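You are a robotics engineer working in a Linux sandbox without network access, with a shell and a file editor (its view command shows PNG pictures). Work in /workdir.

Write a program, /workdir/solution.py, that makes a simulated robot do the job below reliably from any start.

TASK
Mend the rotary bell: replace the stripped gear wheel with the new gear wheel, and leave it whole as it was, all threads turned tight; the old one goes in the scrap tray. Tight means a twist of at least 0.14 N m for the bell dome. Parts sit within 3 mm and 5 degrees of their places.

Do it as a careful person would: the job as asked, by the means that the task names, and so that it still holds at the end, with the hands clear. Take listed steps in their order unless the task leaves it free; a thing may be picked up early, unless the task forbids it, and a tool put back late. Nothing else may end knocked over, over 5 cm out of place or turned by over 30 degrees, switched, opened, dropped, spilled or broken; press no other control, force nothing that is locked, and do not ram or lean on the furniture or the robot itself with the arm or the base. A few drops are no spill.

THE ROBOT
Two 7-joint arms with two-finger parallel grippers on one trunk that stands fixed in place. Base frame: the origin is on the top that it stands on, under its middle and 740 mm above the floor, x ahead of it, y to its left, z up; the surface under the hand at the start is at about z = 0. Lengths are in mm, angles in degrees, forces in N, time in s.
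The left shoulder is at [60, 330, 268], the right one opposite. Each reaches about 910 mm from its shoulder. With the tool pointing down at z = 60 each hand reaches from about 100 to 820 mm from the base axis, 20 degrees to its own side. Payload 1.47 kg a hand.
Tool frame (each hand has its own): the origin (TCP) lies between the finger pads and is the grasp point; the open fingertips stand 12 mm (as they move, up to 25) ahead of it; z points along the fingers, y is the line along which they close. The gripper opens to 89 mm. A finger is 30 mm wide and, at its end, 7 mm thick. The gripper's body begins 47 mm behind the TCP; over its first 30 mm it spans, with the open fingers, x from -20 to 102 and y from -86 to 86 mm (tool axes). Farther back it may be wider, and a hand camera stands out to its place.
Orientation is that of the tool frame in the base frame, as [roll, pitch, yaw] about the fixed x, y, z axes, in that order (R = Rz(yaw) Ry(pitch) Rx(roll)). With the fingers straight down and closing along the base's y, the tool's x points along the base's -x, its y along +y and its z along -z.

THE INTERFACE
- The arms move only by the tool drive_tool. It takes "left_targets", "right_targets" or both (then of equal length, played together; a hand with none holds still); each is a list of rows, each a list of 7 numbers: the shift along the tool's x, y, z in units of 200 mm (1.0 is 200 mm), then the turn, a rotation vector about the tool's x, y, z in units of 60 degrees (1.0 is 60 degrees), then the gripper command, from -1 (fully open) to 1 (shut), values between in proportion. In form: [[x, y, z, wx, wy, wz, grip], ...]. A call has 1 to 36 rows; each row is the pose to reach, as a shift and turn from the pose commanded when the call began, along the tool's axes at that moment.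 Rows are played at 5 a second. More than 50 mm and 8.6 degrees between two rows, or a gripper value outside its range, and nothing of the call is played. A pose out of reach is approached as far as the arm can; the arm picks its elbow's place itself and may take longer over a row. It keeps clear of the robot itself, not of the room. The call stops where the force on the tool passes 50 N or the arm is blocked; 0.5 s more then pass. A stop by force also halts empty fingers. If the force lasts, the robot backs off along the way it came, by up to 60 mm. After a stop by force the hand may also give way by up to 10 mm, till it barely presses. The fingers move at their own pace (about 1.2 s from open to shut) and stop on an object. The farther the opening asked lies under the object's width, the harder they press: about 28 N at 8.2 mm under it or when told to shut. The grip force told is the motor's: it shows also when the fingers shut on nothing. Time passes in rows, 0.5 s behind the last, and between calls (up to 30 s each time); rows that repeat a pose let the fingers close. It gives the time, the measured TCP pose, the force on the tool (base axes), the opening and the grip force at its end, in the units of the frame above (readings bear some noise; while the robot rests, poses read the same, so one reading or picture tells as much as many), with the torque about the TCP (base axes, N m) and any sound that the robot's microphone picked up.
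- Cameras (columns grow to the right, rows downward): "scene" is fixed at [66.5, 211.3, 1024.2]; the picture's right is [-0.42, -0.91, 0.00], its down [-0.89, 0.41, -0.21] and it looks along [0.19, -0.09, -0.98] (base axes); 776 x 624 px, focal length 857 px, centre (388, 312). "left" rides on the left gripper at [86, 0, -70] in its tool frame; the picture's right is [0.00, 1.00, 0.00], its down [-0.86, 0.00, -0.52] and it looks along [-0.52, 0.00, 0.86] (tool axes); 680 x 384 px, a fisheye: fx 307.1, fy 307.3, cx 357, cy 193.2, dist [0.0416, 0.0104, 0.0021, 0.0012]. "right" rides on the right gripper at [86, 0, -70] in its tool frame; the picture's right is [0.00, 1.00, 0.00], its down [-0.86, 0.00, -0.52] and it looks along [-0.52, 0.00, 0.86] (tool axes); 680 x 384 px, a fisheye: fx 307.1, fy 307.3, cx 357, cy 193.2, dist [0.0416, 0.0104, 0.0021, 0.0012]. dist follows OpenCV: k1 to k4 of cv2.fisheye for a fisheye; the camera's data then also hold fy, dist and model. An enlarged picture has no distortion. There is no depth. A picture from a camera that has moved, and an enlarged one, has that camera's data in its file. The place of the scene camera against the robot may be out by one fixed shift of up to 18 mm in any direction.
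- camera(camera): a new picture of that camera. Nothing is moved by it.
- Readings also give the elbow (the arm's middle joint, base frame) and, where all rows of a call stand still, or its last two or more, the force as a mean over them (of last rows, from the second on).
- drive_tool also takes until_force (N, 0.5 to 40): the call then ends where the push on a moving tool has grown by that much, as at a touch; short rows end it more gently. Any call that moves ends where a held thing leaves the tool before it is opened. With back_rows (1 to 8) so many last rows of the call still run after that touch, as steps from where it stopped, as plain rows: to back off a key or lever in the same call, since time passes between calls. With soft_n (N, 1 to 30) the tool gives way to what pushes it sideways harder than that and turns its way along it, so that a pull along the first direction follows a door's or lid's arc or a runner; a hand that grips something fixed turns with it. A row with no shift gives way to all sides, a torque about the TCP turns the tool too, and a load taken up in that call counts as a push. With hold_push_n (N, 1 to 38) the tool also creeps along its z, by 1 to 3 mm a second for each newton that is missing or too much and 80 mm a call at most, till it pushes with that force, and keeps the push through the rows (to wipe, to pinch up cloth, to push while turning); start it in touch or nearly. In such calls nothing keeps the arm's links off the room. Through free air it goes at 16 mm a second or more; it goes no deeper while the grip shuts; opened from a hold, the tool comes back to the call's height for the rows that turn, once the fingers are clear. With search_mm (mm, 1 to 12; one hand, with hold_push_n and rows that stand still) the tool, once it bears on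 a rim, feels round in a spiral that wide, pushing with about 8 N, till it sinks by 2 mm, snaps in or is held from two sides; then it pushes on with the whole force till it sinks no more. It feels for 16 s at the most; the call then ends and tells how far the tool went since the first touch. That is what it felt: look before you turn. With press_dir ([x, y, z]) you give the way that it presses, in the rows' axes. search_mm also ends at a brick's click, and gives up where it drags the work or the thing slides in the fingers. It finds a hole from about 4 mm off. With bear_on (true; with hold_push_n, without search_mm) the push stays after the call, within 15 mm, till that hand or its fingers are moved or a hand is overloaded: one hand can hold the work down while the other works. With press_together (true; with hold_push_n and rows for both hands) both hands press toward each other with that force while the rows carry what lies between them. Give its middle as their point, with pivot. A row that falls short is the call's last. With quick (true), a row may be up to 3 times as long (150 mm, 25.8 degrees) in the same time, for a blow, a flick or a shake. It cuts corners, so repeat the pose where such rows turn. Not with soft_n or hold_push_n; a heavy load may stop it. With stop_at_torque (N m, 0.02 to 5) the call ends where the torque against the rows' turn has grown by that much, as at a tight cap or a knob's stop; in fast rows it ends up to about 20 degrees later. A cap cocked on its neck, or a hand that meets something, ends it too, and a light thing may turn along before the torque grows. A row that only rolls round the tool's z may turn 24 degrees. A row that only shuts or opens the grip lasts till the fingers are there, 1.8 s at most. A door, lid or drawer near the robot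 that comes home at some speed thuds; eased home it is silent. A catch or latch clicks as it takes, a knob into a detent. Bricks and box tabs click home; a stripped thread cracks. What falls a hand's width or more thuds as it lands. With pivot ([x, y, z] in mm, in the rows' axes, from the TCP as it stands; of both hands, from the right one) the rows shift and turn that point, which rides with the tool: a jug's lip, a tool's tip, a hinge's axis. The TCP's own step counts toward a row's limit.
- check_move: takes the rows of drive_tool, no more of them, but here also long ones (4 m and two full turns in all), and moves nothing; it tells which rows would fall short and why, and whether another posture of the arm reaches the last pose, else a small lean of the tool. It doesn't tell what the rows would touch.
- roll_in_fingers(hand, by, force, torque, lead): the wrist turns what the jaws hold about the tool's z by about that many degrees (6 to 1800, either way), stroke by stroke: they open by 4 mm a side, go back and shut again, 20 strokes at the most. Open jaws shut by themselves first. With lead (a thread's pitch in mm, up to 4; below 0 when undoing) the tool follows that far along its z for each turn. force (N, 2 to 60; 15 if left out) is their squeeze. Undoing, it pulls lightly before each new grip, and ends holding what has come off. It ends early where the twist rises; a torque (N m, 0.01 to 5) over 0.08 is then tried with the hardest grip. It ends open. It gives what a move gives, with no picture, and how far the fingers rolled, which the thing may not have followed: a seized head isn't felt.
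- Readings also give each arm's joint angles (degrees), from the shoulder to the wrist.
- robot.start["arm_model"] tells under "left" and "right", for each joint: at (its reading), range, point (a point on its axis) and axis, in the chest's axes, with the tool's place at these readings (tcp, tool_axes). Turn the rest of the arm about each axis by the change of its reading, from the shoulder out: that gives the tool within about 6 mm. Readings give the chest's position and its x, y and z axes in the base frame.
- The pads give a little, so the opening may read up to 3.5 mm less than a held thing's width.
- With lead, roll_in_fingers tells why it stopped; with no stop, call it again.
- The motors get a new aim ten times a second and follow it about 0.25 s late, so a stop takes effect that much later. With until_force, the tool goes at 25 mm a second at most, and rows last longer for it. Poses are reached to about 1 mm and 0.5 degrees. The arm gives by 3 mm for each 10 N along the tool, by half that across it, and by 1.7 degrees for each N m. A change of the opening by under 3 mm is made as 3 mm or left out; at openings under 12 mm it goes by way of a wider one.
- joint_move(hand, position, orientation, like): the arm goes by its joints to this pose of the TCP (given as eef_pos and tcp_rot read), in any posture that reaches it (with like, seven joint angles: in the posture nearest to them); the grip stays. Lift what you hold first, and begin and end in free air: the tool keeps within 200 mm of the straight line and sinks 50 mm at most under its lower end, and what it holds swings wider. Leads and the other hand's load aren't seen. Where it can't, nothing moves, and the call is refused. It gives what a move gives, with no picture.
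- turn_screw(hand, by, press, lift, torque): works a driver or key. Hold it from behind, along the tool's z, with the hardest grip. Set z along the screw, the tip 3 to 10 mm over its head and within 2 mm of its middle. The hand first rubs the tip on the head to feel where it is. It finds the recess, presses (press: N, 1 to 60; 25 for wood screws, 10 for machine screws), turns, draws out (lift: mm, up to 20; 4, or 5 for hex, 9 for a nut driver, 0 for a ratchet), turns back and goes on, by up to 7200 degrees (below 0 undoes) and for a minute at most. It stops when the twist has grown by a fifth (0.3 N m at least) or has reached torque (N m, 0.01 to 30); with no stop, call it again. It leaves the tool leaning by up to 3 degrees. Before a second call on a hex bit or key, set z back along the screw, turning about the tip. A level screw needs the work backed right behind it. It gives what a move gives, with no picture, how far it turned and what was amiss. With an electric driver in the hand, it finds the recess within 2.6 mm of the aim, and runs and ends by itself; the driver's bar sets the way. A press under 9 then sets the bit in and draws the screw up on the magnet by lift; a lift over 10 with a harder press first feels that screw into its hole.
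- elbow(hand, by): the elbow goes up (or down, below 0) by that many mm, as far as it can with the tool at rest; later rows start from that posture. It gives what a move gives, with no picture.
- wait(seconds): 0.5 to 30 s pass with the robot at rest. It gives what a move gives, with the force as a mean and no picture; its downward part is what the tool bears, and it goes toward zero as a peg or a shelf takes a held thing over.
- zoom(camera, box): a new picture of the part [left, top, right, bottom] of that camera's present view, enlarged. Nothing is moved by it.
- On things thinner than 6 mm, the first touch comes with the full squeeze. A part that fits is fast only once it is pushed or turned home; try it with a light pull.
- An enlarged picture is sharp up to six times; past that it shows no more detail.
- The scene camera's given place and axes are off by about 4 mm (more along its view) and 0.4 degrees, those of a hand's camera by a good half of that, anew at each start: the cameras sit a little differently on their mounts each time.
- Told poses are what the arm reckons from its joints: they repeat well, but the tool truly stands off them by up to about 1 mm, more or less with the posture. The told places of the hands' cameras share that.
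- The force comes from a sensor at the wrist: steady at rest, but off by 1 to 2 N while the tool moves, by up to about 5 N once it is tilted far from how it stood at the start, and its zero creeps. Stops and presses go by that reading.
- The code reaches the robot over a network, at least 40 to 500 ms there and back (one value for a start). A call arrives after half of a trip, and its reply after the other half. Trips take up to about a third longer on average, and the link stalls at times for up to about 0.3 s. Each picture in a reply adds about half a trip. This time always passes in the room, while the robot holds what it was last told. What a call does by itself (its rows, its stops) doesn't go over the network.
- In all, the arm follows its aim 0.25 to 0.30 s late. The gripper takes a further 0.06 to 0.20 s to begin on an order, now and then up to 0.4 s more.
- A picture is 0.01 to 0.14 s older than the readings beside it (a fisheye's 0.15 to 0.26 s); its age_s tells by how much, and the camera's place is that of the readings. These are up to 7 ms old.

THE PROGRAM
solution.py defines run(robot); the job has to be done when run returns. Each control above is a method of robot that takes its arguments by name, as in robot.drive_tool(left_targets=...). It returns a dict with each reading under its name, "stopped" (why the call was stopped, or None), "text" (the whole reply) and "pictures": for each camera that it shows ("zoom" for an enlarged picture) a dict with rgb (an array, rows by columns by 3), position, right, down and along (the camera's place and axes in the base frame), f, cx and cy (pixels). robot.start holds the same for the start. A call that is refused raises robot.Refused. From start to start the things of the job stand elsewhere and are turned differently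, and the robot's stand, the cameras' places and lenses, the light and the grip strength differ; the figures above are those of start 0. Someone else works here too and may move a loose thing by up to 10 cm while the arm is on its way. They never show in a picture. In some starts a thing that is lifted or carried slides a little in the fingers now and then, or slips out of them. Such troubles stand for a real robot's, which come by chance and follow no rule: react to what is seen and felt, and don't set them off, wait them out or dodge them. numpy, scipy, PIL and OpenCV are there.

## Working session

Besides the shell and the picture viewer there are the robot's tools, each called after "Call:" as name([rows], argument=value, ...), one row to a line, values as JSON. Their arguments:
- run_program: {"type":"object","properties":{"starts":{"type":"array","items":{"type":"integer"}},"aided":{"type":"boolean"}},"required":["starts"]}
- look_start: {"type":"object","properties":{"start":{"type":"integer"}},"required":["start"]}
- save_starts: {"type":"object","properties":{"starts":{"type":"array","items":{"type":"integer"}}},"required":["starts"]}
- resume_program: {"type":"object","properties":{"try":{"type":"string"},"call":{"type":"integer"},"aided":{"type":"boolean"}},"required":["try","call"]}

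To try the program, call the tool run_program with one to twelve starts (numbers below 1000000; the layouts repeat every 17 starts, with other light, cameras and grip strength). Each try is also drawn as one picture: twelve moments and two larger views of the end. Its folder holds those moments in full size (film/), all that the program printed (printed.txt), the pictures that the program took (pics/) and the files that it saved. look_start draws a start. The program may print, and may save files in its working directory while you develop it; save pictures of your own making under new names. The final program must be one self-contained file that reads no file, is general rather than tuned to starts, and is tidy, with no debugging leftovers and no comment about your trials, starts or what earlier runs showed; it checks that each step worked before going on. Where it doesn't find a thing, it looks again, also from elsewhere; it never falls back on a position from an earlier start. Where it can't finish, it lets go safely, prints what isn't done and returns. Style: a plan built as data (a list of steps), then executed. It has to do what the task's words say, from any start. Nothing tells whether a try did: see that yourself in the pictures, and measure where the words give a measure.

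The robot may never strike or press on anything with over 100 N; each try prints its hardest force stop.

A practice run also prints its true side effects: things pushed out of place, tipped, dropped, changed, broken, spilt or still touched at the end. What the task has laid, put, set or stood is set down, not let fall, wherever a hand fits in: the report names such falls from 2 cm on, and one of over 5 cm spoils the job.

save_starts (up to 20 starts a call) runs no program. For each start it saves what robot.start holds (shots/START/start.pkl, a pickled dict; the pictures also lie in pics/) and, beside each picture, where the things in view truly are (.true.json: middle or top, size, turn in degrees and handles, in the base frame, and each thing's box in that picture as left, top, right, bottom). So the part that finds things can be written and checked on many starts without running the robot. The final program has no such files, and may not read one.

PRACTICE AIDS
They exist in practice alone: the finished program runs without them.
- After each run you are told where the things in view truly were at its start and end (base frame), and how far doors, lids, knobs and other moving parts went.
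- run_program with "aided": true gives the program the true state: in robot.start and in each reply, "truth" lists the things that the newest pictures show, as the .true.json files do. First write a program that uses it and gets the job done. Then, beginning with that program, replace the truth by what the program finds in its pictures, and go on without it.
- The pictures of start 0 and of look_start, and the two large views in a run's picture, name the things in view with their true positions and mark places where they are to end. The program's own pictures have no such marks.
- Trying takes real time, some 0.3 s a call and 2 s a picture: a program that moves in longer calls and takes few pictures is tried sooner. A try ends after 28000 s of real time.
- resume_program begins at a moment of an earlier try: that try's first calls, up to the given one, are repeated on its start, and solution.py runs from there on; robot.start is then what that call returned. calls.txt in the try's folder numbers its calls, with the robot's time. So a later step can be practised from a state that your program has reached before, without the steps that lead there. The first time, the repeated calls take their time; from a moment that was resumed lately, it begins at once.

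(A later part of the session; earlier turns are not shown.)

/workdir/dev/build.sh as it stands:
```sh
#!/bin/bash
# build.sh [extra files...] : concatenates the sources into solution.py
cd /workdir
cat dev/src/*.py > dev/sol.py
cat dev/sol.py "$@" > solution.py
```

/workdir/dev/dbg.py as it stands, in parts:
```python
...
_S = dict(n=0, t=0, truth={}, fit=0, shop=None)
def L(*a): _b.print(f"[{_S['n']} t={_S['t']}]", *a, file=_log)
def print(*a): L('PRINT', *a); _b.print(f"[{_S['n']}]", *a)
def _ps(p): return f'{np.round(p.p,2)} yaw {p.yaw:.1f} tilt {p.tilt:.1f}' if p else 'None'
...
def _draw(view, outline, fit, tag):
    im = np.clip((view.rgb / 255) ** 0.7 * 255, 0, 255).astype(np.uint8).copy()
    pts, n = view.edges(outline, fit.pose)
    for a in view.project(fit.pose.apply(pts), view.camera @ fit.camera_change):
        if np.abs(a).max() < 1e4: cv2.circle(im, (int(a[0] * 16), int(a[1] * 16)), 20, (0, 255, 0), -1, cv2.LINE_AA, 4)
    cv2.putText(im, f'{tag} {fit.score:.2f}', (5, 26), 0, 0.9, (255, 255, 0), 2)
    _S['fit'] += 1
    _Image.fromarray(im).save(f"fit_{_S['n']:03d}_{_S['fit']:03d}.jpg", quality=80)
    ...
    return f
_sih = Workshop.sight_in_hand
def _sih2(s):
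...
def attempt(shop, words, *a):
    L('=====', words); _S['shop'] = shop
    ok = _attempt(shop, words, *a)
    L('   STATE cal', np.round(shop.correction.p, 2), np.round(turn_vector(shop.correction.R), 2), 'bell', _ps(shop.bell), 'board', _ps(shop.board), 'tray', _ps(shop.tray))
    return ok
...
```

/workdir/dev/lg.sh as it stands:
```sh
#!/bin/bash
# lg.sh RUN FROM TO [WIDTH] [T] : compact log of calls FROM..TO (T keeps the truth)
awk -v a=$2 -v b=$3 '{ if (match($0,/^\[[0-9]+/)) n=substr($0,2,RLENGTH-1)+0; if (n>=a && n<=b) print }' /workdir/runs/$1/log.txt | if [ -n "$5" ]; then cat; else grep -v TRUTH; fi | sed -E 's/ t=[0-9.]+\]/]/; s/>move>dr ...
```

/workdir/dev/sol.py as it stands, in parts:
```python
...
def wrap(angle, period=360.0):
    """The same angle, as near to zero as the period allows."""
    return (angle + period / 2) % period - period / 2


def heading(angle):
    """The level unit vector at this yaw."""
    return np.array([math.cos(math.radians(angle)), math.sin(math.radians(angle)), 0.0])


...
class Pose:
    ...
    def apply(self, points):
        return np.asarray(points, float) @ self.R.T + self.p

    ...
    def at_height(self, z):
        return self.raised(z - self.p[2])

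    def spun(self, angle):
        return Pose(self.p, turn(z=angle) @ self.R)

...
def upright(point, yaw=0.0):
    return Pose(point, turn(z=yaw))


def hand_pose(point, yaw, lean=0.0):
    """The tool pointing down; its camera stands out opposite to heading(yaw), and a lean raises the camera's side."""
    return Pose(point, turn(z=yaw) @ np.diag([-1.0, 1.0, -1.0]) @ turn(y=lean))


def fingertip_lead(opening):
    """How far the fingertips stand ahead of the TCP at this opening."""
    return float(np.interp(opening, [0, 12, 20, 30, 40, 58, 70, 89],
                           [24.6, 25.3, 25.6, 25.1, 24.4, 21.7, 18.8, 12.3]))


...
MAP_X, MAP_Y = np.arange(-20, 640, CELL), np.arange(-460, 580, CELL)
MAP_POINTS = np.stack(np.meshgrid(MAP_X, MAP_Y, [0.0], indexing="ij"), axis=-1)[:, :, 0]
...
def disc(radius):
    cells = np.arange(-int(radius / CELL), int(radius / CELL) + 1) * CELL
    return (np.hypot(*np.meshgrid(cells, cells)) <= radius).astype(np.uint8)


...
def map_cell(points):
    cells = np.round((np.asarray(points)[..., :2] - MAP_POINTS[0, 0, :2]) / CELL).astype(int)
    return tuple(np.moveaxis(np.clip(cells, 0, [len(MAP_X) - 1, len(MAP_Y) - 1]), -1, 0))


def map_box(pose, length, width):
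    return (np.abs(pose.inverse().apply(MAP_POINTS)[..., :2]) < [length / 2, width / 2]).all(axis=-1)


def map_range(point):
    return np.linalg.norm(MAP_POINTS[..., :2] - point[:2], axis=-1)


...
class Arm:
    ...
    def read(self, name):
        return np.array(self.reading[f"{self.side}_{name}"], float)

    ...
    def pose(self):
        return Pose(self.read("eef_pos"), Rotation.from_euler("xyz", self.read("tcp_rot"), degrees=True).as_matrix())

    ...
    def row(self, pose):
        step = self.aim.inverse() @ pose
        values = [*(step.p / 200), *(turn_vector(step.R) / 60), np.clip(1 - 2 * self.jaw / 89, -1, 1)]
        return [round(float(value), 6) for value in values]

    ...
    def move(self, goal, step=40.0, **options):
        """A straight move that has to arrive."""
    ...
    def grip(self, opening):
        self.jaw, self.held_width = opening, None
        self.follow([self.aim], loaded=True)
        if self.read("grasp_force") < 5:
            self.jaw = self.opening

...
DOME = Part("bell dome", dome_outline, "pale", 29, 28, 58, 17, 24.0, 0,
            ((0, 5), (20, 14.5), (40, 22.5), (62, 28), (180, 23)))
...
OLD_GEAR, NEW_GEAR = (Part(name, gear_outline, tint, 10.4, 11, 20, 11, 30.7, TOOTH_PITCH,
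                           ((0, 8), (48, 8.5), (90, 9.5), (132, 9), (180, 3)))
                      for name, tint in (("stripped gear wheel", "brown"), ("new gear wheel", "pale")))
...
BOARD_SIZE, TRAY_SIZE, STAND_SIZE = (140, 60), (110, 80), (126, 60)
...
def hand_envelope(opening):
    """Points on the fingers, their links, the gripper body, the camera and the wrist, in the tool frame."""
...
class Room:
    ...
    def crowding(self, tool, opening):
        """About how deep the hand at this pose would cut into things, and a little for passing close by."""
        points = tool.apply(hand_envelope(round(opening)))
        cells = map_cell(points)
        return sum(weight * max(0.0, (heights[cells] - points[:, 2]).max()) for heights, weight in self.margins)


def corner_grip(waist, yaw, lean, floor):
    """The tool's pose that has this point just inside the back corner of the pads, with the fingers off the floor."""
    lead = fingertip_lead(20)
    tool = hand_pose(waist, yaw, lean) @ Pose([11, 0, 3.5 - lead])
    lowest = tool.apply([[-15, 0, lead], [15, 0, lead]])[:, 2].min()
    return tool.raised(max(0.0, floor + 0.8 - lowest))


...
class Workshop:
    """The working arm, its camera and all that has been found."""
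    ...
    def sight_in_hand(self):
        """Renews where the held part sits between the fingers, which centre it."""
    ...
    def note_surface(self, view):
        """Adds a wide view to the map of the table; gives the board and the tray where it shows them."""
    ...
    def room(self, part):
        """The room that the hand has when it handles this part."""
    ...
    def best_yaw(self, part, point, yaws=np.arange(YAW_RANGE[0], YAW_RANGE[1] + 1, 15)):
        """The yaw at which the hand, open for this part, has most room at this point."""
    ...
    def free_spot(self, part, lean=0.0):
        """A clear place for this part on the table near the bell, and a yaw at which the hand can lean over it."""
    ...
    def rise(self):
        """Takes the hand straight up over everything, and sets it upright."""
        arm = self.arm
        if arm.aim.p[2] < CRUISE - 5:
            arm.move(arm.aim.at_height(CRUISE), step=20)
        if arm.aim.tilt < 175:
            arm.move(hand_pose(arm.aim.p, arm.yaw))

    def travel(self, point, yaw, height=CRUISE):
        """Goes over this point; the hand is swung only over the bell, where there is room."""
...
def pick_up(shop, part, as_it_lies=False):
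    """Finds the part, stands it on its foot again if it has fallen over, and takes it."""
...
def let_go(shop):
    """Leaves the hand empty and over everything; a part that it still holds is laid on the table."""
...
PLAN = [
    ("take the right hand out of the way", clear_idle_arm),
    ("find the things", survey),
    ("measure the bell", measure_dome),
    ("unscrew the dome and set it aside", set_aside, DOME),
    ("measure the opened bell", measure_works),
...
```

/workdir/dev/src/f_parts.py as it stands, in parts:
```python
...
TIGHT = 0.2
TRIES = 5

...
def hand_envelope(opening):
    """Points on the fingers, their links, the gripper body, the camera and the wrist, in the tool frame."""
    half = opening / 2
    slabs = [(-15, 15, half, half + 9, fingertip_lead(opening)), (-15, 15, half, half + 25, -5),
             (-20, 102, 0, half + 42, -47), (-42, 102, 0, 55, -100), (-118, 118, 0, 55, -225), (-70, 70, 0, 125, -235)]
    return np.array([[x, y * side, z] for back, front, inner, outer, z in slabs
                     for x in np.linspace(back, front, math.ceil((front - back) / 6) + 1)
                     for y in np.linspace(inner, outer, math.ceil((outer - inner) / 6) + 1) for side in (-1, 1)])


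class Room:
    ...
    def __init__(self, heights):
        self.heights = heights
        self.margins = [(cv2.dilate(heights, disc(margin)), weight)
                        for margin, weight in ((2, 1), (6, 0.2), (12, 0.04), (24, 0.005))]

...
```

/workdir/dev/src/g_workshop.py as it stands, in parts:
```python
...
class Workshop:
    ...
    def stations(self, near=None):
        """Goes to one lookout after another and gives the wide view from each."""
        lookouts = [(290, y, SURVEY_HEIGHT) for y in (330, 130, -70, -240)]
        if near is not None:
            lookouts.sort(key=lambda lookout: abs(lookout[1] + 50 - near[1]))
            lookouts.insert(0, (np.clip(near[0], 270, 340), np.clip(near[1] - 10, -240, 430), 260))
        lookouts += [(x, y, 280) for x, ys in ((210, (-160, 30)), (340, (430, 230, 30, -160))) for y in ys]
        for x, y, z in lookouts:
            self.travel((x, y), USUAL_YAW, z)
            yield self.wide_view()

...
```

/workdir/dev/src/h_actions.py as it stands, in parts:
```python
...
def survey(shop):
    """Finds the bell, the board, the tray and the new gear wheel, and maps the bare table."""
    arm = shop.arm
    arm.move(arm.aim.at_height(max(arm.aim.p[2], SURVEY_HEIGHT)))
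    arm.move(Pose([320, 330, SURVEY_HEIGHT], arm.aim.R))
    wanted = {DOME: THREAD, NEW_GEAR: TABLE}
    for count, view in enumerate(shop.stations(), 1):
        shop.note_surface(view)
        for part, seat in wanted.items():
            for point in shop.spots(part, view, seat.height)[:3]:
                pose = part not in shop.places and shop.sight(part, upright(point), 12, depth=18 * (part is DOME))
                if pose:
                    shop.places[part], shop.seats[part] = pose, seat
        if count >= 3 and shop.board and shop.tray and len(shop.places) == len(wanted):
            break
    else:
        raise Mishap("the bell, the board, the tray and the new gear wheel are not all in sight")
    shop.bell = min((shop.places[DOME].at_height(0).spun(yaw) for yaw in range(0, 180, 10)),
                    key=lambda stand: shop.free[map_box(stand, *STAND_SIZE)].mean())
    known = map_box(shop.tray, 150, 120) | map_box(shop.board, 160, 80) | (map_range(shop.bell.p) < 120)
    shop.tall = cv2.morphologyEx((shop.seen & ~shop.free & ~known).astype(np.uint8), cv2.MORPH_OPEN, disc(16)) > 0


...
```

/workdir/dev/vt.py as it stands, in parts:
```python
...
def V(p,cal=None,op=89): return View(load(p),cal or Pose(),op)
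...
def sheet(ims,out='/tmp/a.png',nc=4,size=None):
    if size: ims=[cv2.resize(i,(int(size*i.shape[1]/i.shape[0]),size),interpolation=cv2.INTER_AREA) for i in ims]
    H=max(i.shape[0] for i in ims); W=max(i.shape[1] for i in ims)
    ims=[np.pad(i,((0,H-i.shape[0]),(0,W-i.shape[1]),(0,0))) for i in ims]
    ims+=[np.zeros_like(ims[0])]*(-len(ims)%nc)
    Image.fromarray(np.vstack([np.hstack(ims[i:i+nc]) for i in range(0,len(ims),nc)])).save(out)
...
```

```bash
cd /workdir/dev; ls ../runs/025_start101/pics | head -12; ls ../runs/025_start101/pics | grep left.png; cat > t_room.py <<'E'
from vt import *
import re
class FakeArm:
    def reaches(s,*a): return True
def shop_for(r):
    log=open(r+'/log.txt').read()
    T={}
    for m in re.finditer(r'TRUTH (.*?) \[(.*?)\] (\S+) (\S+)',log): T.setdefault(m[1],(np.array(eval(m[2])),float(m[3])))
    n=len(re.findall(r'survey>stations>wide_view',log))
    pics=sorted(glob.glob(r+'/pics/*_left.png')); pics=[p for p in pics if not p.split('/')[-1].startswith('000')][1:1+n]
    s=Workshop.__new__(Workshop); s.arm=FakeArm(); s.seen,s.free,s.tall=np.zeros((3,*MAP_POINTS.shape[:2]),bool); s.board=s.tray=None; s.work_yaw=90; s.places={}; s.seats={}
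    out=''
    for p in pics:
        b,t=s.note_surface(V(p))
        out+=f" B{np.round((b.p-T['bell parts board'][0])[:2])}{wrap(b.yaw-T['bell parts board'][1],180):.0f}" if b else ' B-'
        out+=f" T{np.round((t.p-T['scrap tray'][0])[:2])}{wrap(t.yaw-T['scrap tray'][1],180):.0f}" if t else ' T-'
    s.places[DOME]=upright(T['bell dome'][0]-[0,0,14]); s.places[NEW_GEAR]=upright(T['new gear wheel'][0]*[1,1,0])
    s.bell=min((s.places[DOME].at_height(0).spun(yaw) for yaw in range(0,180,10)),key=lambda stand:s.free[map_box(stand,*STAND_SIZE)].mean())
    known=map_box(s.tray,150,120)|map_box(s.board,160,80)|(map_range(s.bell.p)<120)
    s.tall=cv2.morphologyEx((s.seen&~s.free&~known).astype(np.uint8),cv2.MORPH_OPEN,disc(16))>0
    return s,out
def px(p): return (int(len(MAP_Y)-1-map_cell(p)[1]),int(len(MAP_X)-1-map_cell(p)[0]))
if __name__=='__main__':
    ims=[]
    for r in sorted(glob.glob('/workdir/runs/025_start*')+glob.glob('/workdir/runs/023_start[2-7]')):
        s,out=shop_for(r); y0=s.bell.yaw; s.bell=upright(s.bell.p,-90)
        t0=time.time(); d,_=s.free_spot(DOME); s.places[DOME]=upright(d)
        g=s.places[NEW_GEAR].p+[0,0,30.7]; gy=s.best_yaw(NEW_GEAR,g); ty=s.best_yaw(NEW_GEAR,s.tray.p+[0,0,34.7]); room=s.room(NEW_GEAR)
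        st,sy=s.free_spot(NEW_GEAR,62)
        print(r[-8:],out,'| stand',round(y0),'dome',d[:2],'gear yaw',gy,f'{room.crowding(hand_pose(g,gy),31):.1f}','tray',ty,'stage',st[:2],sy,f'{room.crowding(corner_grip(st,sy,62,0),33):.1f} {time.time()-t0:.1f}s')
        im=cv2.applyColorMap(np.clip(np.sqrt(room.heights)*20,0,255).astype(np.uint8)[::-1,::-1].copy(),cv2.COLORMAP_VIRIDIS)[...,::-1].copy()
        for tool,c in ((hand_pose(g,gy),(255,255,255)),(corner_grip(st,sy,62,0),(255,80,80))):
            for q in tool.apply(hand_envelope(31)):
                if q[2]<100: cv2.circle(im,px(q),0,c)
        ims.append(im)
    sheet(ims[:12],nc=3)
E
python3 t_room.py
```

```text
000_left.json
000_left.png
000_right.json
000_right.png
000_scene.json
000_scene.png
001_left.json
001_left.png
009_left.json
009_left.png
012_left.json
012_left.png
000_left.png
001_left.png
009_left.png
012_left.png
017_left.png
020_left.png
022_left.png
025_left.png
027_left.png
212_left.png
351_left.png
3_start2  B[ 0. -4.]0 T- B- T- B- T[  3. -11.]-2 | stand 90 dome [380.  20.] gear yaw 90.0 0.0 tray 90.0 stage [ 180. -100.] 90.0 0.1 1.4s
3_start3  B- T- B[ 6. -4.]0 T- B- T[ 4. -2.]0 | stand 90 dome [200. -80.] gear yaw 150.0 0.0 tray 15.0 stage [360. 100.] 90.0 0.0 1.4s
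3_start4  B- T- B[-2.  0.]0 T- B- T[-3.  0.]1 | stand 90 dome [200. 120.] gear yaw 60.0 0.0 tray 90.0 stage [200. -60.] 90.0 0.0 1.2s
3_start5  B- T- B[ 0. -4.]0 T- B- T[ 3. -4.]-0 | stand 90 dome [280. 400.] gear yaw 75.0 0.0 tray 75.0 stage [360. 100.] 90.0 0.1 1.2s
3_start6  B[-2. -4.]0 T- B- T- B- T[ 3. -4.]0 | stand 90 dome [360.  40.] gear yaw 90.0 0.0 tray 165.0 stage [360. 200.] 270.0 0.2 1.3s
3_start7  B- T- B[-4. -4.]0 T- B- T- B- T[ 1. -5.]1 | stand 90 dome [180.  20.] gear yaw 60.0 0.1 tray 120.0 stage [240. 140.] 90.0 0.0 1.0s
start101  B- T- B- T- B- T[-1.  5.]0 B- T- B- T- B- T- B[-2.  4.]0 T- | stand 90 dome [ 180. -140.] gear yaw 75.0 0.0 tray 105.0 stage [400. 400.] 225.0 0.0 1.4s
start102  B[-4.  0.]0 T- B- T- B- T[-2.  0.]0 | stand 90 dome [180. 120.] gear yaw 90.0 0.0 tray 15.0 stage [280. 280.] 225.0 0.0 1.5s
start103  B[-4.  0.]0 T- B- T[ 5. -5.]1 B- T- | stand 90 dome [300.   0.] gear yaw 90.0 0.0 tray 120.0 stage [200.   0.] 90.0 0.0 0.9s
start104  B[0. 0.]0 T- B- T- B- T[-1. -3.]-0 | stand 90 dome [360.   0.] gear yaw 90.0 0.1 tray 90.0 stage [180. -80.] 0.0 0.2 1.3s
start105  B- T- B[-2. -4.]0 T- B- T[-2.  0.]0 | stand 90 dome [ 180. -100.] gear yaw 135.0 0.0 tray 15.0 stage [180.   0.] 135.0 0.1 1.1s
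start106  B- T- B[-4. -2.]0 T- B- T[-3.  0.]1 | stand 90 dome [200. 120.] gear yaw 60.0 0.0 tray 90.0 stage [180. -60.] 90.0 0.0 1.0s
start107  B- T- B[ 2. -4.]0 T- B- T[5. 0.]-0 | stand 90 dome [280. 400.] gear yaw 75.0 0.0 tray 75.0 stage [360. 100.] 90.0 0.1 0.9s
start108  B[0. 0.]0 T- B- T- B- T[1. 0.]-0 | stand 90 dome [360.  40.] gear yaw 90.0 0.0 tray 165.0 stage [360. 200.] 270.0 0.2 1.2s
start109  B- T- B[-4. -2.]0 T- B- T- B- T[-1. -5.]0 | stand 90 dome [180.  20.] gear yaw 60.0 0.1 tray 120.0 stage [240. 140.] 90.0 0.0 1.2s
start110  B[-4.  2.]0 T- B- T- B- T[-3.  2.]0 | stand 90 dome [180. 120.] gear yaw 90.0 0.0 tray 45.0 stage [280. 280.] 225.0 0.0 0.9s
start111  B[-2.  4.]0 T- B- T[-1.  3.]-2 B- T- | stand 90 dome [200.  80.] gear yaw 90.0 0.0 tray 180.0 stage [280. 280.] 225.0 0.0 1.2s
_start16  B- T- B[2. 0.]0 T- B- T[1. 3.]0 | stand 90 dome [280. 400.] gear yaw 75.0 0.0 tray 105.0 stage [180. -80.] 90.0 0.1 1.2s
```

View /tmp/a.png

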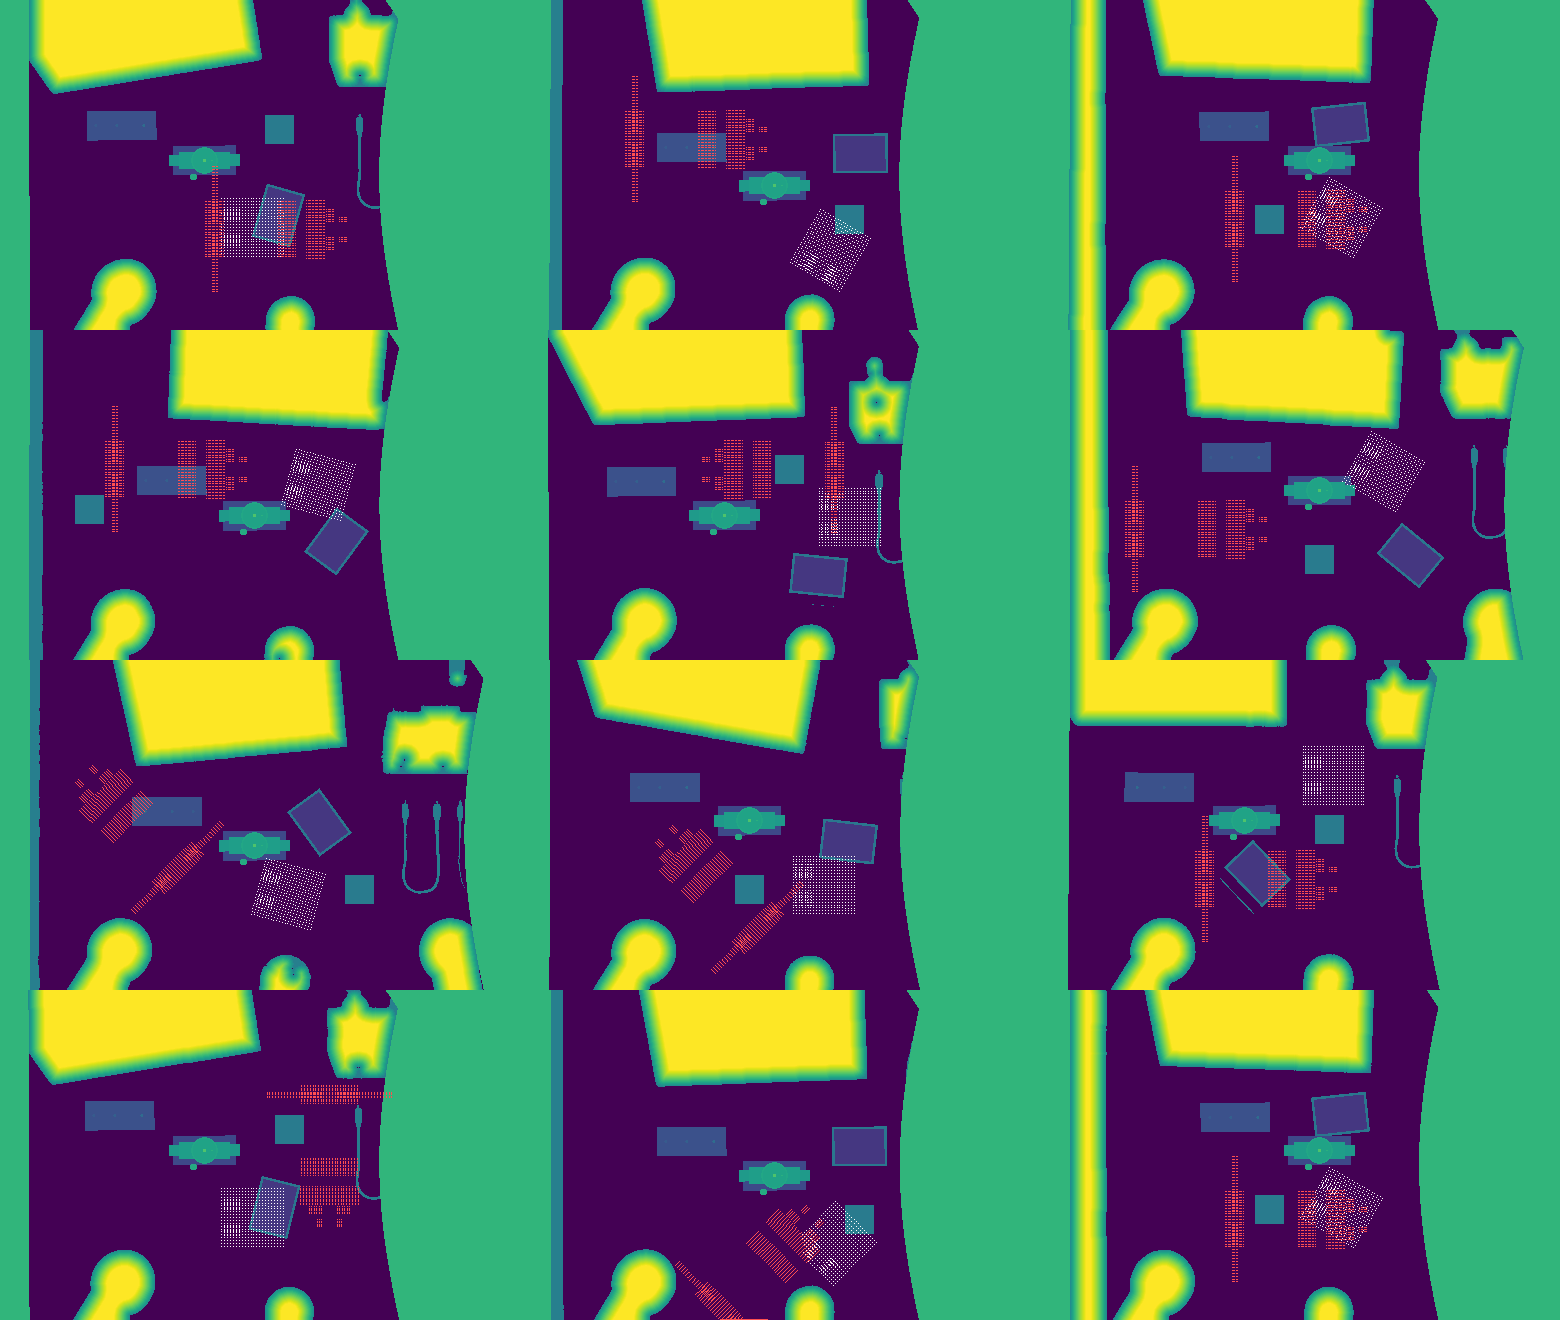

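```bash
cd /workdir/dev; python3 - <<'E'
p='src/f_parts.py'; s=open(p).read()
a=s.index('    slabs = ['); b=s.index('    return np.array([[x, y * side')
s=s[:a]+'''    slabs = [(-15, 15, half, half + 9, (fingertip_lead(opening), 8)), (-15, 15, half, half + 25, (-5, -25)),
             (-20, 102, 0, half + 42, (-47, -60)), (-40, 102, 0, 55, (-77, -100)),
             (-45, 45, 0, 45, (-125, -150, -175)), (-118, 118, 0, 55, (-205, -225, -255, -285)),
             (-70, 70, 0, 125, (-205, -235, -265))]
'''+s[b:]
s=s.replace("for back, front, inner, outer, z in slabs","for back, front, inner, outer, levels in slabs for z in levels")
s=s.replace('''(cv2.dilate(heights, disc(margin)), weight)''','''(cv2.dilate(heights + np.sign(heights) * (margin - 2) / 2, disc(margin)), weight)''')
open(p,'w').write(s)
p='src/g_workshop.py'; s=open(p).read()
s=s.replace("for y in (330, 130, -70, -240)]","for y in (320, 180, 40, -100, -240)]")
s=s.replace("((210, (-160, 30)), (340, (430, 230, 30, -160)))","((340, (420, 250, 110, -30, -170)), (210, (-160, 30)))")
open(p,'w').write(s)
p='src/h_actions.py'; s=open(p).read()
s=s.replace("if count >= 3 and","if count >= 4 and")
open(p,'w').write(s)
p='dbg.py'; s=open(p).read()
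s=s.replace('''_sih = Workshop''','''_mr = match_resting
def match_resting(views, part, point, span, in_bell):
    import time; t0 = time.process_time(); f = _mr(views, part, point, span, in_bell)
    L('   FIT inspect', part.name, np.round(point), span, '->', _ps(f.pose), 'mid', np.round(f.pose.apply([0, 0, part.height / 2]), 1), f'score {f.score:.2f} {time.process_time() - t0:.0f}s')
    for v in views: _draw(v, part.outline, f, f"{_S['n']} inspect")
    return f
_sih = Workshop''')
open(p,'w').write(s)
E
./build.sh dev/dbg.py; python3 t_room.py | cut -d'|' -f2 | head -8
```

```text
 stand 90 dome [380.  20.] gear yaw 90.0 0.0 tray 90.0 stage [ 180. -100.] 90.0 0.5 2.0s
 stand 90 dome [200. -80.] gear yaw 150.0 0.0 tray 15.0 stage [420. 420.] 225.0 0.0 2.1s
 stand 90 dome [200. 120.] gear yaw 60.0 0.0 tray 90.0 stage [180. -60.] 90.0 0.0 1.9s
 stand 90 dome [280. 400.] gear yaw 75.0 0.0 tray 75.0 stage [460. 340.] 180.0 0.1 1.9s
 stand 90 dome [360.  40.] gear yaw 90.0 0.0 tray 165.0 stage [320. -80.] 135.0 0.9 2.0s
 stand 90 dome [180.  20.] gear yaw 60.0 0.1 tray 120.0 stage [300. 300.] 225.0 0.0 2.0s
 stand 90 dome [ 180. -140.] gear yaw 75.0 0.0 tray 105.0 stage [420. 420.] 225.0 0.0 2.0s
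 stand 90 dome [180. 120.] gear yaw 90.0 0.0 tray 15.0 stage [280. 280.] 225.0 0.1 1.9s
```

Call:
run_program(starts=[16,3], aided=true)

```text
start 16: the program ran to its end; ended at 602 s after 363 calls; force stops 0; side effects: none; picture: runs/027_start16/film.png
truly, at the start (base frame, mm): new gear wheel middle [181.0, 42.0, 6.0], turned -90.0 degrees; bell dome middle [268.0, 70.0, 74.0], turned -90.0 degrees; bell scrap top [315.0, -65.0, 4.0], turned -144.0 degrees; scrap tray middle [315.0, -65.0, 13.0], turned -144.0 degrees; bell parts board middle [338.0, 240.0, 10.0], turned -90.0 degrees; bell leaflet middle [543.0, 98.0, 133.0], turned -85.0 degrees; thumb lever middle [246.0, 86.0, 56.0], turned to -0.0 degrees (shut 0.0, open 24.0); blue plug middle [337.0, -238.0, 6.0], turned 90.0 degrees; blue plug middle [337.0, -302.0, 6.0], turned 90.0 degrees; blue lead middle [238.0, -270.0, 3.0]; black plug middle [337.0, -348.0, 6.0], turned 90.0 degrees; black plug middle [337.0, -412.0, 6.0], turned 90.0 degrees; black lead middle [237.0, -380.0, 3.0]; pedal ball race middle [278.0, 600.0, 23.0], turned -90.0 degrees
truly, at the end (base frame, mm): new gear wheel middle [268.0, 55.0, 61.0], turned -63.0 degrees; bell striker middle [268.0, 70.0, 64.0], turned -90.0 degrees; retaining collar middle [268.0, 70.0, 75.0], turned -88.0 degrees; bell dome middle [268.0, 70.0, 74.0], turned 117.0 degrees; stripped gear wheel middle [316.0, -66.0, 10.0], turned -76.0 degrees; bell scrap top [315.0, -65.0, 4.0], turned -144.0 degrees; thumb lever middle [246.0, 86.0, 56.0], turned to -0.0 degrees (shut 0.0, open 24.0); scrap tray middle [315.0, -65.0, 13.0], turned -144.0 degrees; bell parts board middle [338.0, 239.0, 10.0], turned -90.0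 degrees; bell leaflet middle [543.0, 98.0, 133.0], turned -85.0 degrees; white plug middle [337.0, -457.0, 6.0], turned 90.0 degrees; black plug middle [337.0, -412.0, 6.0], turned 90.0 degrees; black lead middle [237.0, -380.0, 3.0]; black plug middle [337.0, -348.0, 6.0], turned 90.0 degrees; blue plug middle [337.0, -302.0, 6.0], turned 90.0 degrees; blue plug middle [337.0, -238.0, 6.0], turned 90.0 degrees
truly, parts that move: thumb lever turns from 0 (shut) to 24 (open) degrees: -0 at the start, -0 to -0 on the way, -0 at the end
[363] The bell is mended.
calls 363 t 602.0

start 3: the program ran to its end; ended at 577 s after 386 calls; force stops 0; side effects: none; picture: runs/027_start3/film.png
truly, at the start (base frame, mm): new gear wheel middle [103.0, -21.0, 6.0], turned 50.0 degrees; bell dome middle [268.0, 70.0, 74.0], turned -90.0 degrees; bell scrap top [328.0, -100.0, 4.0], turned -90.0 degrees; scrap tray middle [328.0, -100.0, 13.0], turned -90.0 degrees; blue plug middle [337.0, -238.0, 6.0], turned 90.0 degrees; thumb lever middle [246.0, 86.0, 56.0], turned to -0.0 degrees (shut 0.0, open 24.0); blue plug middle [337.0, -302.0, 6.0], turned 90.0 degrees; bell leaflet middle [551.0, 98.0, 133.0], turned -88.0 degrees; bell parts board middle [338.0, 240.0, 10.0], turned -90.0 degrees; blue lead middle [238.0, -270.0, 3.0]; black plug middle [337.0, -348.0, 6.0], turned 90.0 degrees; black plug middle [337.0, -412.0, 6.0], turned 90.0 degrees; black lead middle [238.0, -380.0, 3.0]; white plug middle [337.0, -457.0, 6.0], turned 90.0 degrees
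truly, at the end (base frame, mm): new gear wheel middle [268.0, 55.0, 61.0], turned -7.0 degrees; bell striker middle [268.0, 70.0, 64.0], turned -90.0 degrees; retaining collar middle [268.0, 70.0, 75.0], turned -89.0 degrees; bell dome middle [268.0, 70.0, 74.0], turned 119.0 degrees; stripped gear wheel middle [328.0, -99.0, 10.0], turned -165.0 degrees; bell scrap top [328.0, -100.0, 4.0], turned -90.0 degrees; thumb lever middle [246.0, 86.0, 56.0], turned to -0.0 degrees (shut 0.0, open 24.0); scrap tray middle [328.0, -100.0, 13.0], turned -90.0 degrees; bell parts board middle [338.0, 240.0, 10.0], turned -90.0 degrees; bell leaflet middle [551.0, 98.0, 133.0], turned -88.0 degrees; white plug middle [337.0, -457.0, 6.0], turned 90.0 degrees; black plug middle [337.0, -412.0, 6.0], turned 90.0 degrees; black lead middle [238.0, -380.0, 3.0]; black plug middle [337.0, -348.0, 6.0], turned 90.0 degrees; blue plug middle [337.0, -302.0, 6.0], turned 90.0 degrees; blue plug middle [337.0, -238.0, 6.0], turned 90.0 degrees
truly, parts that move: thumb lever turns from 0 (shut) to 24 (open) degrees: -0 at the start, -0 to -0 on the way, -0 at the end
[310] start the dome on its thread: the part slipped out of the fingers
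[386] The bell is mended.
calls 386 t 576.6
```

```bash
cd /workdir; dev/lg.sh 027_start3 300 345 190 T
```

```text
[300] travel>rise>mv 2 pos [268.1, 69.4, 142.6] yaw -90.4 F [-0.2, 0.3, 0.3] Tz -0.01 op 75.2 0.0 
[301] locate>travel>mv 7 pos [200.1, -78.9, 141.5] yaw -90.2 F [-0.3, 0.1, 0.5] Tz -0.01 op 75.2 0.0 
[302] FIT sight dome [199.8 -79.7 -0.41] yaw 90.1 tilt 0.0 score 0.66
[303] pick_up>locate>mv 5 pos [199.6, -79.1, 82.3] yaw -89.7 F [-0.1, 0.0, 0.1] Tz 0.0 op 75.2 0.1 
[304] FIT sight dome [199.61 -79.79 -0.22] yaw 90.1 tilt 0.0 score 0.70
[305] pick_up>take_standing>mv 8 {uf 5} pos [199.9, -79.6, 29.4] yaw -90.1 F [-0.3, 0.1, 0.2] Tz 0.01 op 75.2 0.0 
[306] pick_up>take_standing>mv 3 {uf 4} pos [199.9, -80.1, 24.1] yaw -90.1 F [-0.4, 0.2, 0.4] Tz 0.0 op 75.2 0.0 
[307] pick_up>take_standing>centre_on>drive 2 pos [199.7, -80.0, 24.0] yaw -89.6 F [-0.3, 0.1, 0.3] Tz -0.01 op 75.2 0.0 
[308] pick_up>take_standing>close_fingers>grip 1 pos [199.7, -80.0, 24.1] yaw -90.1 F [0.0, 0.1, 0.8] Tz -0.01 op 58.0 24.4 
[309] pick_up>take_standing>mv 4 pos [199.4, -79.3, 31.8] yaw -90.1 F [-0.2, 0.0, -0.3] Tz -0.01 op 58.0 24.4 
[309] TRUTH bell dome [200.0, -79.0, 22.0] -139.0 0
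[310] travel>rise>mv 7 pos [198.7, -80.2, 142.0] yaw -90.1 F [-0.3, 0.1, 0.1] Tz -0.01 op 48.4 0.0 ['stopped in row 7: the held thing left the tool; the commanded pose is now the measured on
[310] TRUTH bell dome [237.0, -84.0, 14.0] -143.0 0
[310] PRINT start the dome on its thread: the part slipped out of the fingers
[311] let_go>open_fingers>grip 1 pos [198.8, -80.2, 141.9] yaw -90.1 F [-0.3, 0.1, 0.3] Tz -0.01 op 65.2 0.1 
[312] let_go>open_fingers>mv 4 pos [198.8, -80.5, 154.0] yaw -90.1 F [-0.2, 0.4, 0.5] Tz -0.01 op 65.2 0.2 
[313] put_on>pick_up>grip 1 pos [198.8, -80.5, 153.9] yaw -90.1 F [-0.3, 0.4, 0.2] Tz -0.01 op 75.2 0.0 
[314] pick_up>locate>search>grip 1 pos [198.8, -80.5, 153.8] yaw -90.1 F [-0.3, 0.3, 0.3] Tz -0.01 op 60.3 0.0 
[315] pick_up>locate>search>inspect>reaches check every row is in reach
[316] inspect>travel>mv 4 pos [198.8, -30.1, 142.0] yaw -90.1 F [-0.3, 0.1, 0.3] Tz 0.0 op 60.3 0.0 
[318] pick_up>locate>search>inspect>reaches check every row is in reach
[319] inspect>travel>mv 5 pos [108.4, -79.9, 142.4] yaw -90.1 F [-0.2, 0.2, 0.4] Tz -0.01 op 60.3 0.1 
[321] pick_up>locate>search>inspect>reaches check every row is in reach
[322] inspect>travel>mv 7 pos [288.9, -79.7, 141.9] yaw -90.0 F [-0.3, 0.1, 0.5] Tz -0.01 op 60.3 0.0 
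[323] FIT inspect bell dome [199. -80. 0.] 14 -> [210.14 -96.22 18.8 ] yaw 110.9 tilt 40.2 mid [218.5 -92.8 29.5] score 0.12 5s
[324] stations>travel>mv 5 pos [270.2, -90.0, 260.0] yaw -90.0 F [-0.2, 0.3, 0.3] Tz -0.01 op 60.3 0.1 
[325] locate>search>likely_places>stations>wide_view camera
[326] pick_up>locate>search>inspect>reaches check every row is in reach
[327] inspect>travel>mv 6 pos [241.9, -37.7, 141.9] yaw -90.0 F [-0.1, 0.1, 0.4] Tz -0.01 op 60.3 0.1 
[329] pick_up>locate>search>inspect>reaches check every row is in reach
[330] inspect>travel>mv 5 pos [152.1, -88.3, 142.2] yaw -90.0 F [-0.3, 0.0, 0.3] Tz -0.01 op 60.3 0.0 
[332] pick_up>locate>search>inspect>reaches check every row is in reach
[333] inspect>travel>mv 7 pos [332.3, -87.6, 142.2] yaw -90.0 F [-0.3, 0.0, 0.1] Tz -0.01 op 60.3 0.1 
[334] FIT inspect bell dome [242. -88. 0.] 12 -> [236.45 -85.2 -0.09] yaw -1.1 tilt 2.3 mid [236.4 -85.8 13.9] score 0.53 4s
[335] put_on>pick_up>grasp_yaw>best_yaw>reaches check every row is in reach
[336] pick_up>take_standing>reach_in>grip 1 pos [332.3, -87.7, 142.2] yaw -90.0 F [-0.3, 0.1, 0.3] Tz -0.01 op 75.2 0.0 
[337] reach_in>travel>mv 6 pos [267.0, 70.1, 141.8] yaw -90.0 F [-0.1, 0.2, 0.3] Tz -0.01 op 75.2 0.0 
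[338] take_standing>reach_in>travel>swing 4 pos [266.9, 69.9, 142.1] yaw -165.1 F [-0.3, 0.1, 0.4] Tz 0.0 op 75.6 0.0 
[339] reach_in>travel>mv 6 pos [237.2, -85.6, 142.4] yaw -164.8 F [-0.1, 0.5, 0.4] Tz -0.01 op 75.2 0.1 
[340] take_standing>reach_in>mv 2 pos [236.6, -85.1, 142.4] yaw -164.8 F [-0.1, 0.2, 0.3] Tz 0.0 op 75.2 0.0 
[341] take_standing>reach_in>mv 12 {uf 5} pos [236.5, -85.9, 34.0] yaw -164.8 F [-0.3, 0.1, 0.3] Tz 0.0 op 75.2 0.2 
[342] pick_up>take_standing>reach_in>drive 8 {uf 4} pos [236.3, -85.5, 23.6] yaw -165.1 F [-0.4, 0.0, 0.5] Tz 0.0 op 75.2 0.0 
[343] take_standing>reach_in>centre_on>drive 2 pos [236.3, -85.6, 23.7] yaw -165.1 F [-0.2, 0.1, 0.3] Tz 0.0 op 75.2 0.1 
[344] take_standing>reach_in>centre_on>drive 2 pos [237.0, -84.7, 23.7] yaw -165.1 F [-0.3, 0.0, 0.6] Tz 0.0 op 75.2 0.0 
[345] take_standing>reach_in>centre_on>drive 2 pos [236.4, -85.6, 23.8] yaw -165.1 F [-0.4, 0.2, 0.5] Tz -0.01 op 75.2 0.0 
```

```bash
cd /workdir/dev; cat > x_lib.py <<'E'

def toss(shop, rng, near=None):
    """opens the fingers during a carry, as a slip would"""
    arm, part = shop.arm, shop.held
    shop.rise()
    f = shop.free_spot(part)[0] if near is None else near
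    h = rng.uniform(100, 142); a = rng.uniform(0, 360)
    s = f + [0, 0, h] - heading(a) * 20; g = s + heading(a) * rng.choice([30, 60])
    shop.travel(s, arm.yaw); arm.move(hand_pose(s, arm.yaw))
    n = 3
    rows = [arm.row(hand_pose(s + (g - s) * k / n, arm.yaw)) for k in range(1, n + 1)]
    for r in rows: r[6] = 1 - 2 * (part.width + 14) / 89
    arm.reading = shop.robot.drive_tool(left_targets=rows + [rows[-1]] * 3); arm.aim = arm.pose; arm.held_width = None
    arm.grip(arm.jaw); arm.jaw = arm.opening
    L('TOSSED', part.name)
    let_go(shop)
def trial(shop, part):
    n0 = _S['n']
    ok = attempt(shop, 'recover ' + part.name, pick_up, part)
    print('RECOVER', part.name, ok, 'calls', _S['n'] - n0)
    return ok
E
cat > x_slip.py <<'E'
def _run(robot):
    shop = Workshop(robot)
    for step in PLAN[:3]:
        if not attempt(shop, *step): return
    rng = np.random.default_rng(int(abs(robot.start['left_eef_pos'][0]) * 10))
    pick_up(shop, NEW_GEAR)
    for _ in range(3):
        toss(shop, rng)
        if not trial(shop, NEW_GEAR): return
        shop.rise(); shop.sight_in_hand()
E
sed -i 's/^TRIES = 5/TRIES = 5/' src/f_parts.py; echo "TRIES = 2" >> x_lib.py; ./build.sh dev/dbg.py dev/x_lib.py dev/x_slip.py
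```

```text
(no output)
```

Call:
run_program(starts=[0], aided=true)

```text
start 0: the program ran to its end; ended at 1287 s after 437 calls; force stops 0; side effects: none; picture: runs/028_start0/film.png
truly, at the start (base frame, mm): new gear wheel middle [189.0, 12.0, 6.0], turned -35.0 degrees; bell dome middle [318.0, 120.0, 74.0], turned -90.0 degrees; bell scrap top [278.0, -78.0, 4.0], turned 83.0 degrees; bell parts board middle [388.0, 290.0, 10.0], turned -90.0 degrees; bell leaflet middle [584.0, 202.0, 133.0], turned -100.0 degrees; scrap tray middle [278.0, -78.0, 13.0], turned 83.0 degrees; thumb lever middle [296.0, 136.0, 56.0], turned to -0.0 degrees (shut 0.0, open 24.0); blue plug middle [387.0, -188.0, 6.0], turned 90.0 degrees; blue plug middle [387.0, -252.0, 6.0], turned 90.0 degrees; blue lead middle [288.0, -220.0, 3.0]; black plug middle [387.0, -298.0, 6.0], turned 90.0 degrees; pedal ball race middle [328.0, 650.0, 23.0], turned -90.0 degrees; black lead middle [288.0, -330.0, 3.0]; black plug middle [387.0, -362.0, 6.0], turned 90.0 degrees; pedal ball race middle [265.0, 643.0, 23.0], turned -90.0 degrees
truly, at the end (base frame, mm): new gear wheel middle [59.0, 99.0, 9.0], turned 139.0 degrees; bell dome middle [318.0, 120.0, 74.0], turned -90.0 degrees; bell scrap top [278.0, -78.0, 4.0], turned 83.0 degrees; scrap tray middle [278.0, -78.0, 13.0], turned 83.0 degrees; blue plug middle [387.0, -188.0, 6.0], turned 90.0 degrees; thumb lever middle [296.0, 136.0, 56.0], turned to -0.0 degrees (shut 0.0, open 24.0); blue lead middle [288.0, -220.0, 3.0]; blue plug middle [387.0, -252.0, 6.0], turned 90.0 degrees; black plug middle [387.0, -298.0, 6.0], turned 90.0 degrees; black lead middle [288.0, -330.0, 3.0];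 black plug middle [387.0, -362.0, 6.0], turned 90.0 degrees; bell leaflet middle [584.0, 202.0, 133.0], turned -100.0 degrees; white plug middle [387.0, -407.0, 6.0], turned 90.0 degrees; bell parts board middle [388.0, 290.0, 10.0], turned -90.0 degrees
truly, parts that move: thumb lever turns from 0 (shut) to 24 (open) degrees: -0 at the start, -0 to -0 on the way, -0 at the end
[247] recover new gear wheel: the new gear wheel is nowhere to be seen
[437] recover new gear wheel: the new gear wheel is nowhere to be seen
[437] RECOVER new gear wheel False calls 390
calls 437 t 1286.9
```

```bash
cd /workdir; grep -E "TRUTH new|FIT inspect|TOSSED|PRINT" runs/028_start0/log.txt | cut -c1-170 | head -30
```

```text
[1 t=0]       TRUTH new gear wheel [189.0, 12.0, 6.0] -35.0 0
[39 t=50.8]       TRUTH new gear wheel [189.0, 11.0, 14.0] -35.0 0
[40 t=52.8]       TRUTH new gear wheel [189.0, 12.0, 118.0] -35.0 0
[41 t=52.8]       TRUTH new gear wheel [189.0, 12.0, 118.0] -35.0 1
[42 t=54.9]       TRUTH new gear wheel [199.0, 140.0, 116.0] -35.0 0
[43 t=55.9]       TRUTH new gear wheel [200.0, 140.0, 99.0] -35.0 0
[44 t=57.8]       TRUTH new gear wheel [59.0, 99.0, 9.0] 139.0 90
[45 t=59.0] TOSSED new gear wheel
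[58 t=70.0]    FIT inspect new gear wheel [201.  79.   0.] 14 -> [210.86  94.16   9.38] yaw -81.2 tilt 88.4 mid [205.4  93.3   9.5] score 0.08 12s
[69 t=91.4]    FIT inspect new gear wheel [324. 200.   0.] 12 -> [318.15 189.31   9.76] yaw 89.3 tilt 90.2 mid [323.7 189.2   9.7] score 0.21 8s
[78 t=105.8]    FIT inspect new gear wheel [324.  70.  51.] 12 -> [309.03  58.54  54.47] yaw 88.6 tilt 91.2 mid [314.5  58.4  54.4] score 0.19 26s
[89 t=141.7]    FIT inspect new gear wheel [322. 104.  55.] 12 -> [319.33 105.58  64.11] yaw 10.8 tilt 129.8 mid [320.2 101.4  60.6] score 0.12 29s
[102 t=183.4]    FIT inspect new gear wheel [320. 184.  48.] 12 -> [326.58 175.29  51.45] yaw -89.6 tilt 89.1 mid [321.1 175.2  51.5] score 0.22 22s
[123 t=229.9]    FIT inspect new gear wheel [316.  82.  51.] 12 -> [319.    96.24  41.21] yaw -91.4 tilt 89.3 mid [313.5  96.4  41.3] score 0.17 25s
[148 t=273.5]    FIT inspect new gear wheel [318. 119.  55.] 22 -> [304.41 160.5   25.45] yaw 58.3 tilt 89.1 mid [309.1 157.6  25.5] score 0.14 73s
[157 t=308.9]    FIT inspect new gear wheel [350.  74.   0.] 26 -> [337.15  78.24  -9.99] yaw 89.8 tilt 90.4 mid [342.6  78.2 -10. ] score 0.37 29s
[166 t=343.8]    FIT inspect new gear wheel [286.  74.   0.] 26 -> [298.97  67.83   9.19] yaw -90.1 tilt 90.9 mid [293.5  67.8   9.1] score 0.27 29s
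[175 t=378.9]    FIT inspect new gear wheel [350. 119.   0.] 26 -> [359.1  115.63   8.89] yaw -90.0 tilt 89.8 mid [353.6 115.6   8.9] score 0.35 33s
[184 t=415.0]    FIT inspect new gear wheel [286. 119.   0.] 26 -> [298.97 104.15   9.59] yaw -90.2 tilt 91.0 mid [293.5 104.2   9.5] score 0.26 31s
[193 t=450.6]    FIT inspect new gear wheel [350. 164.   0.] 26 -> [359.31 162.48   7.7 ] yaw -89.9 tilt 89.9 mid [353.8 162.5   7.7] score 0.33 37s
[202 t=486.7]    FIT inspect new gear wheel [286. 164.   0.] 26 -> [298.92 170.2    9.41] yaw -89.9 tilt 91.0 mid [293.4 170.2   9.3] score 0.21 36s
[211 t=523.0]    FIT inspect new gear wheel [388. 336.  10.] 26 -> [368.6  348.7    5.22] yaw -173.1 tilt 52.6 mid [368.6 353.1   8.6] score 0.28 42s
[220 t=558.5]    FIT inspect new gear wheel [388. 288.  10.] 26 -> [373.78 255.07  84.04] yaw -88.3 tilt 82.2 mid [368.3 255.1  84.8] score 0.34 40s
[229 t=594.0]    FIT inspect new gear wheel [388. 240.  10.] 26 -> [409.96 222.88  -4.01] yaw -173.0 tilt 51.9 mid [409.5 227.2  -0.6] score 0.16 36s
[238 t=631.1]    FIT inspect new gear wheel [ 275. -114.    4.] 26 -> [ 292.   -139.73   14.16] yaw -179.6 tilt 90.7 mid [ 291.9 -134.2   14.1] score 0.13 28s
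[247 t=665.2]    FIT inspect new gear wheel [281. -66.   4.] 26 -> [303.27 -27.94   2.34] yaw -10.9 tilt 131.1 mid [302.5 -32.   -1.3] score 0.13 28s
[247 t=665.2] PRINT recover new gear wheel: the new gear wheel is nowhere to be seen
[258 t=702.8]    FIT inspect new gear wheel [201.  79.   0.] 14 -> [206.65  58.65  57.94] yaw 140.8 tilt 90.5 mid [210.1  62.9  57.9] score 0.08 14s
[269 t=726.7]    FIT inspect new gear wheel [324. 200.   0.] 12 -> [318.07 188.96  10.68] yaw 89.7 tilt 89.8 mid [323.6 188.9  10.7] score 0.21 8s
[278 t=741.4]    FIT inspect new gear wheel [324.  70.  51.] 12 -> [308.37  59.03  54.53] yaw 85.7 tilt 92.0 mid [313.8  58.6  54.3] score 0.20 34s
```

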